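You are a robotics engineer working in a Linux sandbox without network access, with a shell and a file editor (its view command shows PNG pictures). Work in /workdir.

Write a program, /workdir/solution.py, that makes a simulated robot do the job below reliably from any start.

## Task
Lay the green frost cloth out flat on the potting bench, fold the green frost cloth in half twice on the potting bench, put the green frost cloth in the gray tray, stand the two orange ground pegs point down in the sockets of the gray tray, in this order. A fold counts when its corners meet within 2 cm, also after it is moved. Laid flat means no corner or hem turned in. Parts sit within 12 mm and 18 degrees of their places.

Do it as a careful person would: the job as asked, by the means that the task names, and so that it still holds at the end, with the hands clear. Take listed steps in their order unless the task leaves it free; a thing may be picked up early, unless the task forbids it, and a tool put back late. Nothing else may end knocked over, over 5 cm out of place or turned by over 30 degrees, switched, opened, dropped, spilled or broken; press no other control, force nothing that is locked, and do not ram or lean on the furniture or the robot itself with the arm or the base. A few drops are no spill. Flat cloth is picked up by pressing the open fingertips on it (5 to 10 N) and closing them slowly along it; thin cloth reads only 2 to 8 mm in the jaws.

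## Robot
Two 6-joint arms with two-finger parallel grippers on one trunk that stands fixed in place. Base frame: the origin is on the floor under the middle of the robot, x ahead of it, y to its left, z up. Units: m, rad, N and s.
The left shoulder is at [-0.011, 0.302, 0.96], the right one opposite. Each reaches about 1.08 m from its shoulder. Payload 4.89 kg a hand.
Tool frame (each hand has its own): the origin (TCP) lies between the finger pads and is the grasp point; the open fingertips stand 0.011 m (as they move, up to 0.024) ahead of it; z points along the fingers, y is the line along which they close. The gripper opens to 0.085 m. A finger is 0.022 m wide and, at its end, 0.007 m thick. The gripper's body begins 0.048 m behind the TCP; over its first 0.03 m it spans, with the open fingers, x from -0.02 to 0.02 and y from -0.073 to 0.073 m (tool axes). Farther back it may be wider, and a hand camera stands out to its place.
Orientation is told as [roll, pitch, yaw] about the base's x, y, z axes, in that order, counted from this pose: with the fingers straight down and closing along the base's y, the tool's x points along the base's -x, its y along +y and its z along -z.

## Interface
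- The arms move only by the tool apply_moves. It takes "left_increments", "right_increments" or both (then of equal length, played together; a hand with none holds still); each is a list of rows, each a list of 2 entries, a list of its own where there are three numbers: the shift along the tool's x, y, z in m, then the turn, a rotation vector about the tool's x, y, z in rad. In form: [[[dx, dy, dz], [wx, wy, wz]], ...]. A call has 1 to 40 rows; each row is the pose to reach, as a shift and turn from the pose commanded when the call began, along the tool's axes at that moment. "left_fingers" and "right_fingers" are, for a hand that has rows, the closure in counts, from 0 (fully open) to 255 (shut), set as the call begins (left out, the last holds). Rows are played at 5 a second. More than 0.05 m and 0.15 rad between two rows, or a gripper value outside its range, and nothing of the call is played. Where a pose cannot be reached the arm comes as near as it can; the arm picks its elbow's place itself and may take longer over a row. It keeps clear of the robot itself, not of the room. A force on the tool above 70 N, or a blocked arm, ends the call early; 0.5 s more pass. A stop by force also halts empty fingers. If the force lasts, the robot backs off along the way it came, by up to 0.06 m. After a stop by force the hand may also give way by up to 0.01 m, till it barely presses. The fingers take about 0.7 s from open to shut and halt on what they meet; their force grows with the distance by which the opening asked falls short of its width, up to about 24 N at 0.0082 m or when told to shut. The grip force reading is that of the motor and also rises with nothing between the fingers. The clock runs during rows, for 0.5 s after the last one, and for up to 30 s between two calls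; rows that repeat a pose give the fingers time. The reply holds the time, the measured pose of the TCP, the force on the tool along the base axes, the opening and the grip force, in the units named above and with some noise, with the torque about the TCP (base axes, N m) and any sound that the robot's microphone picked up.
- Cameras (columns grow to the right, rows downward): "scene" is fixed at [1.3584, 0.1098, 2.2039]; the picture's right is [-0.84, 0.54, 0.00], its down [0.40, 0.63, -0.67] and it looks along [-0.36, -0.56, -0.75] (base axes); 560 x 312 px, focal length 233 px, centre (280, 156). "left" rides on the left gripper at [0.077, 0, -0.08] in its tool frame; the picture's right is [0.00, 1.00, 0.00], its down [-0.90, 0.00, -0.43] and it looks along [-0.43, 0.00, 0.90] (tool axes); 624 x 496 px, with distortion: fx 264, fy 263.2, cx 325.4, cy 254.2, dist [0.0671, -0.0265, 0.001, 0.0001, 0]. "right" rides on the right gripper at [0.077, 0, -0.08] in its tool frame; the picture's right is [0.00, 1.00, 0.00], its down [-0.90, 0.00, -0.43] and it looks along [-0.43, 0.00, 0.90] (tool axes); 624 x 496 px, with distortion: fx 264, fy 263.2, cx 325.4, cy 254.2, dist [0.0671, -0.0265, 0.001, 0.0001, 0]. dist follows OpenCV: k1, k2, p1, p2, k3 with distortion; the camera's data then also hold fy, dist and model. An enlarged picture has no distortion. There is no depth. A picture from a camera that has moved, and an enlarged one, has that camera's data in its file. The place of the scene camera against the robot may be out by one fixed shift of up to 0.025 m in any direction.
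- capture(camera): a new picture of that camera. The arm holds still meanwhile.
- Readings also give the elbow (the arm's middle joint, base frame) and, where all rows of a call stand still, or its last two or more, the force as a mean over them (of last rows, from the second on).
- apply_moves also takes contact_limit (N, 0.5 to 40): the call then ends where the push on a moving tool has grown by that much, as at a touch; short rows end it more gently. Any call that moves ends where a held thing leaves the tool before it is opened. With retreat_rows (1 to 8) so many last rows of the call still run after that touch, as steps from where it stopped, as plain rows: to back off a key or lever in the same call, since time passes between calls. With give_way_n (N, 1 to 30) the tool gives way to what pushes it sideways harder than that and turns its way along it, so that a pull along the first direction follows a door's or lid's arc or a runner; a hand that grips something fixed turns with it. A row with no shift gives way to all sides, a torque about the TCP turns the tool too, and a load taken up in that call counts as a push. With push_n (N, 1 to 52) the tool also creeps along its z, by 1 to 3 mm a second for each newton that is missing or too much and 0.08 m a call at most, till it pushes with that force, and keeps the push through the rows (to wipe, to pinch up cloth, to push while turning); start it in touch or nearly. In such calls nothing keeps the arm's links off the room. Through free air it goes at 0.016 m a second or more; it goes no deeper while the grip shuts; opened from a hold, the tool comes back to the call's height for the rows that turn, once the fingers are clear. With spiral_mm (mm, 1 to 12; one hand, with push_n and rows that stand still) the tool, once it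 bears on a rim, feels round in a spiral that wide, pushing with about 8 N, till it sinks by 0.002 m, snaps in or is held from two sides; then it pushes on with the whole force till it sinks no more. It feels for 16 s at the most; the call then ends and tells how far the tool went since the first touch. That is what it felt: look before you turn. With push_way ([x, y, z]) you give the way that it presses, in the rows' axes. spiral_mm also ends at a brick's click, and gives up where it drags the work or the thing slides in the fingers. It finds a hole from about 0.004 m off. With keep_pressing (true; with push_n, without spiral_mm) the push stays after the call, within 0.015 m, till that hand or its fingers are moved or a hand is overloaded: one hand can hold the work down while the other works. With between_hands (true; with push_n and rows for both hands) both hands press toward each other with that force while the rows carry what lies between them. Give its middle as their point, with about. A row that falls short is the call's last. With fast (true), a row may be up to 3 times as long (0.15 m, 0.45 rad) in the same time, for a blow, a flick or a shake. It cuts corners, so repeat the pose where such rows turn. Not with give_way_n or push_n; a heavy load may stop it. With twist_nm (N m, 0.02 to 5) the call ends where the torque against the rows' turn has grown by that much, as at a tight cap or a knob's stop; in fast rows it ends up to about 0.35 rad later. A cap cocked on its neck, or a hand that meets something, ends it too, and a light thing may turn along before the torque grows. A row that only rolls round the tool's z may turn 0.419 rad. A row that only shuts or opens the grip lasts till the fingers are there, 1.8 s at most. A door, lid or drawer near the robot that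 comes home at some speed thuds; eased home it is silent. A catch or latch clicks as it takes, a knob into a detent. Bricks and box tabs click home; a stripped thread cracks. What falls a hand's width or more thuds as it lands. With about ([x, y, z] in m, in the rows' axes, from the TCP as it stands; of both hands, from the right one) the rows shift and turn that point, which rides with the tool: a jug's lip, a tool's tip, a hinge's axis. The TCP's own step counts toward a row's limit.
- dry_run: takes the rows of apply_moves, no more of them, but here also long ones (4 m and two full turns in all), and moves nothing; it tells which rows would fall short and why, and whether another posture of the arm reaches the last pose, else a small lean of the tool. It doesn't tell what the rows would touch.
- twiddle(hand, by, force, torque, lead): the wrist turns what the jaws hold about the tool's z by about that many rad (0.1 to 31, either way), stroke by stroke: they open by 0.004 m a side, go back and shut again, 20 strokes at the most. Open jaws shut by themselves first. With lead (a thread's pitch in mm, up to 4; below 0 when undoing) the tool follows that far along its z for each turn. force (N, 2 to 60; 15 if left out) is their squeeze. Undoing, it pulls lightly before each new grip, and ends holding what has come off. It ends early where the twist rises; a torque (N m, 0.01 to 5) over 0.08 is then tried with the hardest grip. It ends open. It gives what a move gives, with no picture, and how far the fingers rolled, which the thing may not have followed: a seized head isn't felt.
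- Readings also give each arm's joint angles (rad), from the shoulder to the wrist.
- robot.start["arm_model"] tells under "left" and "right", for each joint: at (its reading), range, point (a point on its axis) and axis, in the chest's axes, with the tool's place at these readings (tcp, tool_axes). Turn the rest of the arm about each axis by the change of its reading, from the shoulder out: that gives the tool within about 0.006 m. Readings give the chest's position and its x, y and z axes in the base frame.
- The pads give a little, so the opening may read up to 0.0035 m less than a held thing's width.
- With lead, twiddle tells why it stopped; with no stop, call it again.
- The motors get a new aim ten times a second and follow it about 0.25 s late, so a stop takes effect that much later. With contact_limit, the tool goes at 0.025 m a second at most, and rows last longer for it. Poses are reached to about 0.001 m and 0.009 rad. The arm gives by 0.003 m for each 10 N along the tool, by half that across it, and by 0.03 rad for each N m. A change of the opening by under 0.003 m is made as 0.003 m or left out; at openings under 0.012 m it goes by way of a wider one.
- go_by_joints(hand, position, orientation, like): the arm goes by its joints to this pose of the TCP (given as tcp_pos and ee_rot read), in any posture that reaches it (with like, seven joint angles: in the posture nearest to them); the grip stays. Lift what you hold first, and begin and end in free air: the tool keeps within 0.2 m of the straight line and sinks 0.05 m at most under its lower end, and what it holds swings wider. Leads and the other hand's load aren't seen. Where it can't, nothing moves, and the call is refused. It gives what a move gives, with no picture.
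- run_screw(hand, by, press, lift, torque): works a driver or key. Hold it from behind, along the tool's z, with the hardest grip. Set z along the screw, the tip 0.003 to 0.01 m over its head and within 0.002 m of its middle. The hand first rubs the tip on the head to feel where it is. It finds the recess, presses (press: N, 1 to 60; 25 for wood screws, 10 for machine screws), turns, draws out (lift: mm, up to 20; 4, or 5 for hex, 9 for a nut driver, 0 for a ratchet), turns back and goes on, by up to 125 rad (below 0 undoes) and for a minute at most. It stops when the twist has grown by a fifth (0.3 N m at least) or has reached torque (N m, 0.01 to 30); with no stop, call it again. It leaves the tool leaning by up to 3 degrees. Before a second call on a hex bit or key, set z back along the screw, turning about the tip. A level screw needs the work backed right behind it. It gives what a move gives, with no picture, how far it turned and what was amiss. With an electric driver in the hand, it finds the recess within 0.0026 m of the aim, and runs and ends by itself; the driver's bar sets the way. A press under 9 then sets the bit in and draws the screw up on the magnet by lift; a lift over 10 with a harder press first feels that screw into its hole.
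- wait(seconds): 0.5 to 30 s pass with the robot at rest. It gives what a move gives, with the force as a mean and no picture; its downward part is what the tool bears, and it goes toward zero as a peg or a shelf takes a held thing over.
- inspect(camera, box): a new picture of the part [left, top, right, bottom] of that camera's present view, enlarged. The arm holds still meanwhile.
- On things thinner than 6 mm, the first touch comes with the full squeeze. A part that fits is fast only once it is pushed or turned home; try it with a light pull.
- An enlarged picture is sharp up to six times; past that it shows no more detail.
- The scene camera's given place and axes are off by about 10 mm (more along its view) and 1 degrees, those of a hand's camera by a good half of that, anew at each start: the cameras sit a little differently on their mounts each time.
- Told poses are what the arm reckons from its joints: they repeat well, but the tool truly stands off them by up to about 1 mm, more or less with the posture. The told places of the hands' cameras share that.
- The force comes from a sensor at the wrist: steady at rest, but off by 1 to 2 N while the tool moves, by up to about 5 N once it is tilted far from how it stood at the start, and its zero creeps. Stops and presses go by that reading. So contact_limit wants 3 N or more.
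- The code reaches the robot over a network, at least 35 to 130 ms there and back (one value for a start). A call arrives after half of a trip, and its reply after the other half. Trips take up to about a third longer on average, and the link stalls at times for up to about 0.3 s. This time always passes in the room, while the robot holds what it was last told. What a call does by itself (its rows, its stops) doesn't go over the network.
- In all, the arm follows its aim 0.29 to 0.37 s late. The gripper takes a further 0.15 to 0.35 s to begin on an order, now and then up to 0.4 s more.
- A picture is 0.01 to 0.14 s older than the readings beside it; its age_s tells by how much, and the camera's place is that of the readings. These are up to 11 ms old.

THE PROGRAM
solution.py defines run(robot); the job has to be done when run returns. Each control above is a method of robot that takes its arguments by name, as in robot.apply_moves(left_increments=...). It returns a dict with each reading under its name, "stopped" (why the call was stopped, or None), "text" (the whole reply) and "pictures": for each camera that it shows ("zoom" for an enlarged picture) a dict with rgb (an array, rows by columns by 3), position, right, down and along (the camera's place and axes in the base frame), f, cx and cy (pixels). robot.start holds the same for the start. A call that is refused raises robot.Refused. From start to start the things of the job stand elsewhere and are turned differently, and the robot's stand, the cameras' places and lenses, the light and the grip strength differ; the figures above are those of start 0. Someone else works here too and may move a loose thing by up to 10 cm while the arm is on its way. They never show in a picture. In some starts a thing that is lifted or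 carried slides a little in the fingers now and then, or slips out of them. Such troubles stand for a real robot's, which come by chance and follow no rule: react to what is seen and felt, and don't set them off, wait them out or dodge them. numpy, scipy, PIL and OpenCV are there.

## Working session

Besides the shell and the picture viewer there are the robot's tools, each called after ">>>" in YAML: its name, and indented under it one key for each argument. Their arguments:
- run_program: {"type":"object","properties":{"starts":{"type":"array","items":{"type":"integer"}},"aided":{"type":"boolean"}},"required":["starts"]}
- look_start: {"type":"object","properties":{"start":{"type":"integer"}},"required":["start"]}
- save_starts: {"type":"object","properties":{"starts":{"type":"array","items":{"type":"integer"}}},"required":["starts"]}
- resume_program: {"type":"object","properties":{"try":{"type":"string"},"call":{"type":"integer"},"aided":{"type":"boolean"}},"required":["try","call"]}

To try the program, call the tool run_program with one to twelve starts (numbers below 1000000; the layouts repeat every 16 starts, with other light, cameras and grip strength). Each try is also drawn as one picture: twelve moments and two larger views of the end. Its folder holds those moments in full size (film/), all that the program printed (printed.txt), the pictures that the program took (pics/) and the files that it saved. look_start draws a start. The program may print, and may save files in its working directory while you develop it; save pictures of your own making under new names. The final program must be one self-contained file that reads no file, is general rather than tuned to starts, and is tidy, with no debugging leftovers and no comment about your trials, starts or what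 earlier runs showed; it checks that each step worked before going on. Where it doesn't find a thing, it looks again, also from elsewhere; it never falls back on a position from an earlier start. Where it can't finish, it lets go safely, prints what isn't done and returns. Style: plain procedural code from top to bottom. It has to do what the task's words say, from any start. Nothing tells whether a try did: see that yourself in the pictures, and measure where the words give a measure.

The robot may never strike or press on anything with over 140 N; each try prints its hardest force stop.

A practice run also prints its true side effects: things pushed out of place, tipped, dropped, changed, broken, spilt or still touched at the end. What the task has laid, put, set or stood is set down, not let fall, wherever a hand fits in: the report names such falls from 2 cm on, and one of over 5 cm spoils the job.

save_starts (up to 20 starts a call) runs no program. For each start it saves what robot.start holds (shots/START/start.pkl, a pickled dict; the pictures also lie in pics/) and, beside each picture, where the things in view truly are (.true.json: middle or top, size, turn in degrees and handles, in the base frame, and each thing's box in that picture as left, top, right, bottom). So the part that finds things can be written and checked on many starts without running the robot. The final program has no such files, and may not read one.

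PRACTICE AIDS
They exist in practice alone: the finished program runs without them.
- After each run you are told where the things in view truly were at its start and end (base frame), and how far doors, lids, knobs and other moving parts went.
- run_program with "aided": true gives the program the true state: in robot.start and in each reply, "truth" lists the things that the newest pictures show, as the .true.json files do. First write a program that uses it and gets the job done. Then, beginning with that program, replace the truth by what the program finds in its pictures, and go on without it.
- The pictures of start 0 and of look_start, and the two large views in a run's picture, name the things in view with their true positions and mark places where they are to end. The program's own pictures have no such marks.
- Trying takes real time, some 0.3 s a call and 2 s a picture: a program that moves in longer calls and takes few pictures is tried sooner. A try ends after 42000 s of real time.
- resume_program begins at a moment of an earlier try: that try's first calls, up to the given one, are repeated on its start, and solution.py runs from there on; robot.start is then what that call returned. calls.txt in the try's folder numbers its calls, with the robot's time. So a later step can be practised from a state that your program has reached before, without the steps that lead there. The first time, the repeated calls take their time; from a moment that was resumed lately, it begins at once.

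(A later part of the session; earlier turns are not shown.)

>>> run_program:
  starts: [64,65,66,67,69,71,73,74,75,77,78,79]
  aided: true

```text
start 64: the program ran to its end; ended at 3192 s after 1574 calls; force stops 0; side effects: none; picture: runs/108_start64/film.png
truly, at the start (base frame, m): green frost cloth middle [0.709, -0.462, 0.825], its own corners [[0.666, -0.348, 0.801], [0.604, -0.456, 0.816], [0.807, -0.57, 0.801], [0.782, -0.418, 0.804]], 20% lying open; potting bench top [1.11, 0.11, 0.8], turned -90.0 degrees; gray tray top [0.864, -0.05, 0.817], turned -90.0 degrees; orange ground peg middle [0.637, 0.018, 0.82], turned 180.0 degrees; orange ground peg middle [0.637, -0.118, 0.82], turned 0.0 degrees
truly, at the end (base frame, m): green frost cloth middle [0.67, -0.408, 0.804], its own corners [[0.57, -0.328, 0.8], [0.565, -0.326, 0.801], [0.552, -0.324, 0.794], [0.547, -0.332, 0.807]], 26% lying open; potting bench top [1.11, 0.11, 0.8], turned -90.0 degrees; gray tray top [0.864, -0.049, 0.817], turned -90.0 degrees; orange ground peg middle [0.637, 0.018, 0.82], turned 180.0 degrees; orange ground peg middle [0.637, -0.118, 0.82], turned 0.0 degrees; frost kit board middle [0.812, -0.05, 0.806], turned -90.0 degrees; gray tray middle [0.851, -0.049, 0.838], turned -90.0 degrees; barbed cap middle [0.732, -0.37, 0.531], turned -90.0 degrees
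truly, parts that move: small spray bottle trigger turns from 0 (shut) to 20 (open) degrees: -0 at the start, -0 to -0 on the way, -0 at the end

start 65: the program ran to its end; ended at 3013 s after 1586 calls; force stops 4, the hardest at 102 N; side effects: none; picture: runs/108_start65/film.png
truly, at the start (base frame, m): green frost cloth middle [0.34, -0.665, 0.82], its own corners [[0.395, -0.575, 0.801], [0.279, -0.554, 0.814], [0.28, -0.793, 0.806], [0.451, -0.769, 0.801]], 28% lying open; potting bench top [1.04, -0.459, 0.8], turned -135.0 degrees; gray tray top [0.752, -0.399, 0.817], turned -135.0 degrees; orange ground peg middle [0.64, -0.19, 0.82], turned 135.0 degrees; orange ground peg middle [0.544, -0.286, 0.82], turned -45.0 degrees
truly, at the end (base frame, m): green frost cloth middle [0.407, -0.59, 0.807], its own corners [[0.6, -0.525, 0.801], [0.488, -0.475, 0.801], [0.171, -0.651, 0.811], [0.301, -0.778, 0.805]], 43% lying open; potting bench top [1.04, -0.459, 0.8], turned -135.0 degrees; gray tray top [0.753, -0.398, 0.817], turned -135.0 degrees; orange ground peg middle [0.64, -0.19, 0.82], turned 135.0 degrees; orange ground peg middle [0.544, -0.287, 0.82], turned -44.0 degrees; small spray bottle trigger middle [0.224, -1.021, 0.98], turned to -0.0 degrees (shut 0.0, open 20.0); small spray bottle middle [0.237, -0.993, 0.912], turned 65.0 degrees
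truly, parts that move: small spray bottle trigger turns from 0 (shut) to 20 (open) degrees: -0 at the start, -0 to -0 on the way, -0 at the end

start 66: the program ran to its end; ended at 866 s after 420 calls; force stops 0; side effects: none; picture: runs/108_start66/film.png
truly, at the start (base frame, m): green frost cloth middle [0.59, -0.19, 0.827], its own corners [[0.567, -0.079, 0.801], [0.491, -0.189, 0.806], [0.673, -0.289, 0.801], [0.718, -0.173, 0.801]], 21% lying open; potting bench top [1.01, 0.41, 0.8], turned -90.0 degrees; gray tray top [0.764, 0.25, 0.817], turned -90.0 degrees; orange ground peg middle [0.537, 0.318, 0.82], turned 180.0 degrees; orange ground peg middle [0.537, 0.182, 0.82], turned 0.0 degrees; gray tray middle [0.751, 0.25, 0.838], turned -90.0 degrees; frost kit board middle [0.712, 0.25, 0.806], turned -90.0 degrees; ball of twine middle [0.88, 0.49, 0.835], turned -83.0 degrees; potting scoop middle [0.749, 0.57, 0.821], turned -102.0 degrees; mycorrhizae pouch middle [1.009, 0.328, 0.854], turned -121.0 degrees; plant label middle [0.878, 0.585, 0.801], turned -90.0 degrees; pouch top middle [1.069, 0.292, 0.927]
truly, at the end (base frame, m): green frost cloth middle [0.763, 0.26, 0.82], its own corners [[0.651, 0.34, 0.821], [0.65, 0.344, 0.82], [0.654, 0.339, 0.826], [0.653, 0.341, 0.822]], 26% lying open; gray tray top [0.766, 0.252, 0.817], turned -91.0 degrees; orange ground peg middle [0.608, 0.314, 0.865], turned 107.0 degrees; orange ground peg middle [0.607, 0.194, 0.865], turned 91.0 degrees; frost kit board middle [0.712, 0.25, 0.806], turned -90.0 degrees; gray tray middle [0.753, 0.252, 0.838], turned -91.0 degrees; small spray bottle trigger middle [0.83, -0.564, 0.98], turned to -0.0 degrees (shut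 0.0, open 20.0); small spray bottle middle [0.82, -0.535, 0.912], turned 110.0 degrees
truly, parts that move: small spray bottle trigger turns from 0 (shut) to 20 (open) degrees: -0 at the start, -0 to -0 on the way, -0 at the end

start 67: the program ran to its end; ended at 1296 s after 660 calls; force stops 0; side effects: none; picture: runs/108_start67/film.png
truly, at the start (base frame, m): green frost cloth middle [0.739, -0.207, 0.825], its own corners [[0.725, -0.098, 0.801], [0.624, -0.178, 0.813], [0.799, -0.301, 0.801], [0.792, -0.153, 0.851]], 21% lying open; potting bench top [1.06, 0.36, 0.8], turned -90.0 degrees; gray tray top [0.814, 0.2, 0.817], turned -90.0 degrees; orange ground peg middle [0.587, 0.268, 0.82], turned 180.0 degrees; orange ground peg middle [0.587, 0.132, 0.82], turned 0.0 degrees; frost kit board middle [0.762, 0.2, 0.806], turned -90.0 degrees; gray tray middle [0.801, 0.2, 0.838], turned -90.0 degrees; small spray bottle middle [0.87, -0.585, 0.912], turned 110.0 degrees
truly, at the end (base frame, m): green frost cloth middle [0.837, 0.243, 0.824], its own corners [[0.716, 0.304, 0.818], [0.716, 0.301, 0.819], [0.707, 0.298, 0.818], [0.71, 0.294, 0.829]], 24% lying open; gray tray top [0.838, 0.235, 0.817], turned -81.0 degrees; orange ground peg middle [0.673, 0.269, 0.865], turned 91.0 degrees; orange ground peg middle [0.691, 0.15, 0.865], turned 90.0 degrees; frost kit board middle [0.762, 0.2, 0.806], turned -90.0 degrees; gray tray middle [0.825, 0.233, 0.838], turned -81.0 degrees; small spray bottle trigger middle [0.88, -0.614, 0.98], turned to -0.0 degrees (shut 0.0, open 20.0); small spray bottle middle [0.87, -0.585, 0.912], turned 110.0 degrees; ball of twine middle [0.922, 0.435, 0.835], turned -99.0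 degrees; potting scoop middle [0.798, 0.531, 0.821], turned -96.0 degrees
truly, parts that move: small spray bottle trigger turns from 0 (shut) to 20 (open) degrees: -0 at the start, -0 to -0 on the way, -0 at the end

start 69: the program ran to its end; ended at 1085 s after 598 calls; force stops 0; side effects: none; picture: runs/108_start69/film.png
truly, at the start (base frame, m): green frost cloth middle [0.781, -0.205, 0.826], its own corners [[0.776, -0.092, 0.801], [0.669, -0.17, 0.813], [0.824, -0.338, 0.801], [0.79, -0.154, 0.869]], 18% lying open; potting bench top [1.16, 0.36, 0.8], turned -90.0 degrees; gray tray top [0.914, 0.2, 0.817], turned -90.0 degrees; orange ground peg middle [0.687, 0.268, 0.82], turned 180.0 degrees; orange ground peg middle [0.687, 0.132, 0.82], turned 0.0 degrees; frost kit board middle [0.862, 0.2, 0.806], turned -90.0 degrees; gray tray middle [0.901, 0.2, 0.838], turned -90.0 degrees
truly, at the end (base frame, m): green frost cloth middle [0.916, 0.211, 0.823], its own corners [[0.802, 0.292, 0.818], [0.803, 0.292, 0.82], [0.803, 0.29, 0.823], [0.807, 0.285, 0.825]], 26% lying open; gray tray top [0.919, 0.202, 0.817], turned -91.0 degrees; orange ground peg middle [0.763, 0.264, 0.865], turned 90.0 degrees; orange ground peg middle [0.76, 0.144, 0.865], turned 90.0 degrees; frost kit board middle [0.862, 0.2, 0.806], turned -90.0 degrees; gray tray middle [0.906, 0.202, 0.838], turned -91.0 degrees; small spray bottle trigger middle [0.98, -0.614, 0.98], turned to -0.0 degrees (shut 0.0, open 20.0); small spray bottle middle [0.97, -0.585, 0.912], turned 110.0 degrees
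truly, parts that move: small spray bottle trigger turns from 0 (shut) to 20 (open) degrees: -0 at the start, -0 to -0 on the way, -0 at the end

start 71: the program ran to its end; ended at 1346 s after 731 calls; force stops 0; side effects: none; picture: runs/108_start71/film.png
truly, at the start (base frame, m): green frost cloth middle [0.577, -0.203, 0.823], its own corners [[0.554, -0.091, 0.801], [0.471, -0.19, 0.806], [0.66, -0.313, 0.801], [0.695, -0.164, 0.801]], 23% lying open; potting bench top [0.96, 0.36, 0.8], turned -90.0 degrees; gray tray top [0.714, 0.2, 0.817], turned -90.0 degrees; orange ground peg middle [0.487, 0.268, 0.82], turned 180.0 degrees; orange ground peg middle [0.487, 0.132, 0.82], turned 0.0 degrees; frost kit board middle [0.662, 0.2, 0.806], turned -90.0 degrees; gray tray middle [0.701, 0.2, 0.838], turned -90.0 degrees
truly, at the end (base frame, m): green frost cloth middle [0.715, 0.212, 0.821], its own corners [[0.596, 0.295, 0.822], [0.604, 0.286, 0.831], [0.604, 0.293, 0.818], [0.61, 0.291, 0.82]], 26% lying open; gray tray top [0.713, 0.202, 0.817], turned -91.0 degrees; orange ground peg middle [0.557, 0.264, 0.865], turned 113.0 degrees; orange ground peg middle [0.554, 0.144, 0.865], turned 90.0 degrees; frost kit board middle [0.662, 0.2, 0.806], turned -90.0 degrees; gray tray middle [0.7, 0.202, 0.838], turned -91.0 degrees; small spray bottle trigger middle [0.78, -0.614, 0.98], turned to -0.0 degrees (shut 0.0, open 20.0); small spray bottle middle [0.77, -0.585, 0.912], turned 110.0 degrees; potting scoop middle [0.705, 0.497, 0.821], turned -79.0 degrees
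truly, parts that move: small spray bottle trigger turns from 0 (shut) to 20 (open) degrees: -0 at the start, -0 to -0 on the way, -0 at the end

start 73: the program ran to its end; ended at 812 s after 425 calls; force stops 1, the hardest at 86 N; side effects: none; picture: runs/108_start73/film.png
truly, at the start (base frame, m): green frost cloth middle [0.403, -0.529, 0.823], its own corners [[0.45, -0.435, 0.801], [0.331, -0.432, 0.813], [0.396, -0.646, 0.805], [0.426, -0.566, 0.842]], 21% lying open; potting bench top [1.11, -0.389, 0.8], turned -135.0 degrees; gray tray top [0.823, -0.328, 0.817], turned -135.0 degrees; orange ground peg middle [0.711, -0.119, 0.82], turned 135.0 degrees; orange ground peg middle [0.615, -0.216, 0.82], turned -45.0 degrees
truly, at the end (base frame, m): green frost cloth middle [0.821, -0.318, 0.82], its own corners [[0.798, -0.185, 0.824], [0.802, -0.183, 0.821], [0.803, -0.179, 0.819], [0.807, -0.179, 0.818]], 26% lying open; potting bench top [1.11, -0.389, 0.8], turned -135.0 degrees; gray tray top [0.824, -0.329, 0.817], turned -135.0 degrees; orange ground peg middle [0.753, -0.174, 0.865], turned 46.0 degrees; orange ground peg middle [0.668, -0.259, 0.865], turned 46.0 degrees; small spray bottle trigger middle [0.295, -0.95, 0.98], turned to -0.0 degrees (shut 0.0, open 20.0); frost kit board middle [0.786, -0.291, 0.806], turned -135.0 degrees; gray tray middle [0.814, -0.319, 0.838], turned -135.0 degrees; small spray bottle middle [0.308, -0.923, 0.912], turned 65.0 degrees; potting scoop middle [1.019, -0.108, 0.821], turned -138.0 degrees; ball of twine middle [1.058, -0.23, 0.835], turned -112.0 degrees
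truly, parts that move: small spray bottle trigger turns from 0 (shut) to 20 (open) degrees: -0 at the start, -0 to -0 on the way, -0 at the end

start 74: the program ran to its end; ended at 608 s after 325 calls; force stops 0; side effects: none; picture: runs/108_start74/film.png
truly, at the start (base frame, m): green frost cloth middle [0.573, -0.053, 0.821], its own corners [[0.549, 0.065, 0.801], [0.452, -0.025, 0.818], [0.618, -0.193, 0.809], [0.622, -0.045, 0.819]], 26% lying open; potting bench top [0.96, 0.51, 0.8], turned -90.0 degrees; gray tray top [0.714, 0.35, 0.817], turned -90.0 degrees; orange ground peg middle [0.487, 0.418, 0.82], turned 180.0 degrees; orange ground peg middle [0.487, 0.282, 0.82], turned 0.0 degrees; frost kit board middle [0.662, 0.35, 0.806], turned -90.0 degrees; gray tray middle [0.701, 0.35, 0.838], turned -90.0 degrees; small spray bottle trigger middle [0.78, -0.464, 0.98], turned to -0.0 degrees (shut 0.0, open 20.0); small spray bottle middle [0.77, -0.435, 0.912], turned 110.0 degrees
truly, at the end (base frame, m): green frost cloth middle [0.712, 0.364, 0.82], its own corners [[0.598, 0.443, 0.818], [0.599, 0.445, 0.819], [0.593, 0.444, 0.82], [0.603, 0.439, 0.822]], 26% lying open; gray tray top [0.714, 0.352, 0.817], turned -90.0 degrees; orange ground peg middle [0.556, 0.413, 0.865], turned 141.0 degrees; orange ground peg middle [0.556, 0.293, 0.865], turned 119.0 degrees; frost kit board middle [0.662, 0.35, 0.806], turned -90.0 degrees; gray tray middle [0.701, 0.352, 0.838], turned -90.0 degrees; small spray bottle trigger middle [0.78, -0.464, 0.98], turned to -0.0 degrees (shut 0.0, open 20.0); small spray bottle middle [0.77, -0.435, 0.912], turned 110.0 degrees
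truly, parts that move: small spray bottle trigger turns from 0 (shut) to 20 (open) degrees: -0 at the start, -0 to -0 on the way, -0 at the end

start 75: the program ran to its end; ended at 2737 s after 1474 calls; force stops 1, the hardest at 72 N; side effects: none; picture: runs/108_start75/film.png
truly, at the start (base frame, m): green frost cloth middle [0.374, -0.087, 0.828], its own corners [[0.309, 0.017, 0.801], [0.263, -0.108, 0.814], [0.476, -0.193, 0.801], [0.367, -0.023, 0.859]], 17% lying open; potting bench top [0.76, 0.46, 0.8], turned -90.0 degrees; gray tray top [0.514, 0.3, 0.817], turned -90.0 degrees; orange ground peg middle [0.287, 0.368, 0.82], turned 180.0 degrees; orange ground peg middle [0.287, 0.232, 0.82], turned 0.0 degrees; gray tray middle [0.501, 0.3, 0.838], turned -90.0 degrees; frost kit board middle [0.462, 0.3, 0.806], turned -90.0 degrees; ball of twine middle [0.612, 0.514, 0.835], turned -90.0 degrees; pouch top middle [0.819, 0.342, 0.927]; mycorrhizae pouch middle [0.759, 0.378, 0.854], turned -121.0 degrees; potting scoop middle [0.5, 0.569, 0.821], turned -80.0 degrees; small spray bottle middle [0.57, -0.485, 0.912], turned 110.0 degrees
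truly, at the end (base frame, m): green frost cloth middle [0.515, 0.324, 0.825], its own corners [[0.392, 0.393, 0.824], [0.407, 0.393, 0.826], [0.399, 0.396, 0.818], [0.404, 0.396, 0.823]], 24% lying open; gray tray top [0.513, 0.302, 0.817], turned -91.0 degrees; orange ground peg middle [0.354, 0.243, 0.865], turned 147.0 degrees; orange ground peg middle [0.356, 0.364, 0.865], turned 176.0 degrees; small spray bottle trigger middle [0.58, -0.514, 0.98], turned to -0.0 degrees (shut 0.0, open 20.0); frost kit board middle [0.462, 0.3, 0.806], turned -90.0 degrees; gray tray middle [0.5, 0.302, 0.838], turned -91.0 degrees; small spray bottle middle [0.57, -0.485, 0.912], turned 110.0 degrees; potting scoop middle [0.5, 0.569, 0.821], turned -80.0 degrees; ball of twine middle [0.612, 0.514, 0.835], turned -90.0 degrees
truly, parts that move: small spray bottle trigger turns from 0 (shut) to 20 (open) degrees: -0 at the start, -0 to -0 on the way, -0 at the end

start 77: the program ran to its end; ended at 1167 s after 615 calls; force stops 0; side effects: none; picture: runs/108_start77/film.png
truly, at the start (base frame, m): green frost cloth middle [0.647, -0.227, 0.827], its own corners [[0.635, -0.116, 0.801], [0.545, -0.22, 0.812], [0.717, -0.352, 0.801], [0.654, -0.163, 0.879]], 17% lying open; potting bench top [1.06, 0.31, 0.8], turned -90.0 degrees; gray tray top [0.814, 0.15, 0.817], turned -90.0 degrees; orange ground peg middle [0.587, 0.218, 0.82], turned 180.0 degrees; orange ground peg middle [0.587, 0.082, 0.82], turned 0.0 degrees; small spray bottle middle [0.87, -0.635, 0.912], turned 110.0 degrees; frost kit board middle [0.762, 0.15, 0.806], turned -90.0 degrees
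truly, at the end (base frame, m): green frost cloth middle [0.819, 0.162, 0.82], its own corners [[0.702, 0.24, 0.819], [0.703, 0.241, 0.818], [0.706, 0.236, 0.827], [0.703, 0.241, 0.827]], 26% lying open; gray tray top [0.82, 0.15, 0.817], turned -90.0 degrees; orange ground peg middle [0.663, 0.21, 0.865], turned 90.0 degrees; orange ground peg middle [0.661, 0.09, 0.865], turned 91.0 degrees; frost kit board middle [0.762, 0.15, 0.806], turned -90.0 degrees; gray tray middle [0.807, 0.15, 0.838], turned -90.0 degrees; small spray bottle trigger middle [0.88, -0.664, 0.98], turned to -0.0 degrees (shut 0.0, open 20.0); small spray bottle middle [0.87, -0.635, 0.912], turned 110.0 degrees
truly, parts that move: small spray bottle trigger turns from 0 (shut) to 20 (open) degrees: -0 at the start, -0 to -0 on the way, -0 at the end

start 78: the program ran to its end; ended at 1671 s after 886 calls; force stops 0; side effects: none; picture: runs/108_start78/film.png
truly, at the start (base frame, m): green frost cloth middle [0.789, -0.185, 0.828], its own corners [[0.78, -0.066, 0.801], [0.687, -0.142, 0.816], [0.849, -0.288, 0.807], [0.803, -0.12, 0.839]], 16% lying open; potting bench top [1.11, 0.41, 0.8], turned -90.0 degrees; gray tray top [0.864, 0.25, 0.817], turned -90.0 degrees; orange ground peg middle [0.637, 0.318, 0.82], turned 180.0 degrees; orange ground peg middle [0.637, 0.182, 0.82], turned 0.0 degrees; frost kit board middle [0.812, 0.25, 0.806], turned -90.0 degrees; gray tray middle [0.851, 0.25, 0.838], turned -90.0 degrees
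truly, at the end (base frame, m): green frost cloth middle [0.862, 0.256, 0.821], its own corners [[0.755, 0.342, 0.818], [0.759, 0.34, 0.82], [0.75, 0.342, 0.821], [0.755, 0.339, 0.83]], 25% lying open; gray tray top [0.87, 0.251, 0.817], turned -90.0 degrees; orange ground peg middle [0.711, 0.312, 0.865], turned 90.0 degrees; orange ground peg middle [0.71, 0.192, 0.865], turned 90.0 degrees; frost kit board middle [0.812, 0.25, 0.806], turned -90.0 degrees; gray tray middle [0.857, 0.251, 0.838], turned -90.0 degrees; small spray bottle trigger middle [0.93, -0.564, 0.98], turned to -0.0 degrees (shut 0.0, open 20.0); small spray bottle middle [0.92, -0.535, 0.912], turned 110.0 degrees; potting scoop middle [0.847, 0.55, 0.821], turned -94.0 degrees
truly, parts that move: small spray bottle trigger turns from 0 (shut) to 20 (open) degrees: -0 at the start, -0 to -0 on the way, -0 at the end

start 79: the program ran to its end; ended at 599 s after 318 calls; force stops 0; side effects: none; picture: runs/108_start79/film.png
truly, at the start (base frame, m): green frost cloth middle [0.499, -0.212, 0.826], its own corners [[0.478, -0.095, 0.801], [0.395, -0.194, 0.815], [0.569, -0.316, 0.801], [0.605, -0.175, 0.801]], 21% lying open; potting bench top [0.91, 0.41, 0.8], turned -90.0 degrees; gray tray top [0.664, 0.25, 0.817], turned -90.0 degrees; orange ground peg middle [0.437, 0.318, 0.82], turned 180.0 degrees; orange ground peg middle [0.437, 0.182, 0.82], turned 0.0 degrees; frost kit board middle [0.612, 0.25, 0.806], turned -90.0 degrees; gray tray middle [0.651, 0.25, 0.838], turned -90.0 degrees; small spray bottle trigger middle [0.73, -0.564, 0.98], turned to -0.0 degrees (shut 0.0, open 20.0); small spray bottle middle [0.72, -0.535, 0.912], turned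 110.0 degrees; potting scoop middle [0.652, 0.538, 0.821], turned -105.0 degrees; ball of twine middle [0.785, 0.48, 0.835], turned -90.0 degrees; mycorrhizae pouch middle [0.909, 0.328, 0.854], turned -121.0 degrees
truly, at the end (base frame, m): green frost cloth middle [0.662, 0.259, 0.82], its own corners [[0.551, 0.336, 0.824], [0.548, 0.34, 0.821], [0.551, 0.34, 0.82], [0.548, 0.343, 0.818]], 26% lying open; gray tray top [0.664, 0.251, 0.817], turned -90.0 degrees; orange ground peg middle [0.507, 0.313, 0.865], turned 142.0 degrees; orange ground peg middle [0.506, 0.193, 0.865], turned 90.0 degrees; frost kit board middle [0.612, 0.25, 0.806], turned -90.0 degrees; gray tray middle [0.651, 0.251, 0.838], turned -90.0 degrees; small spray bottle trigger middle [0.73, -0.564, 0.98], turned to -0.0 degrees (shut 0.0, open 20.0); small spray bottle middle [0.72, -0.535, 0.912], turned 110.0 degrees; potting scoop middle [0.652, 0.538, 0.821], turned -105.0 degrees
truly, parts that move: small spray bottle trigger turns from 0 (shut) to 20 (open) degrees: -0 at the start, -0 to -0 on the way, -0 at the end
```

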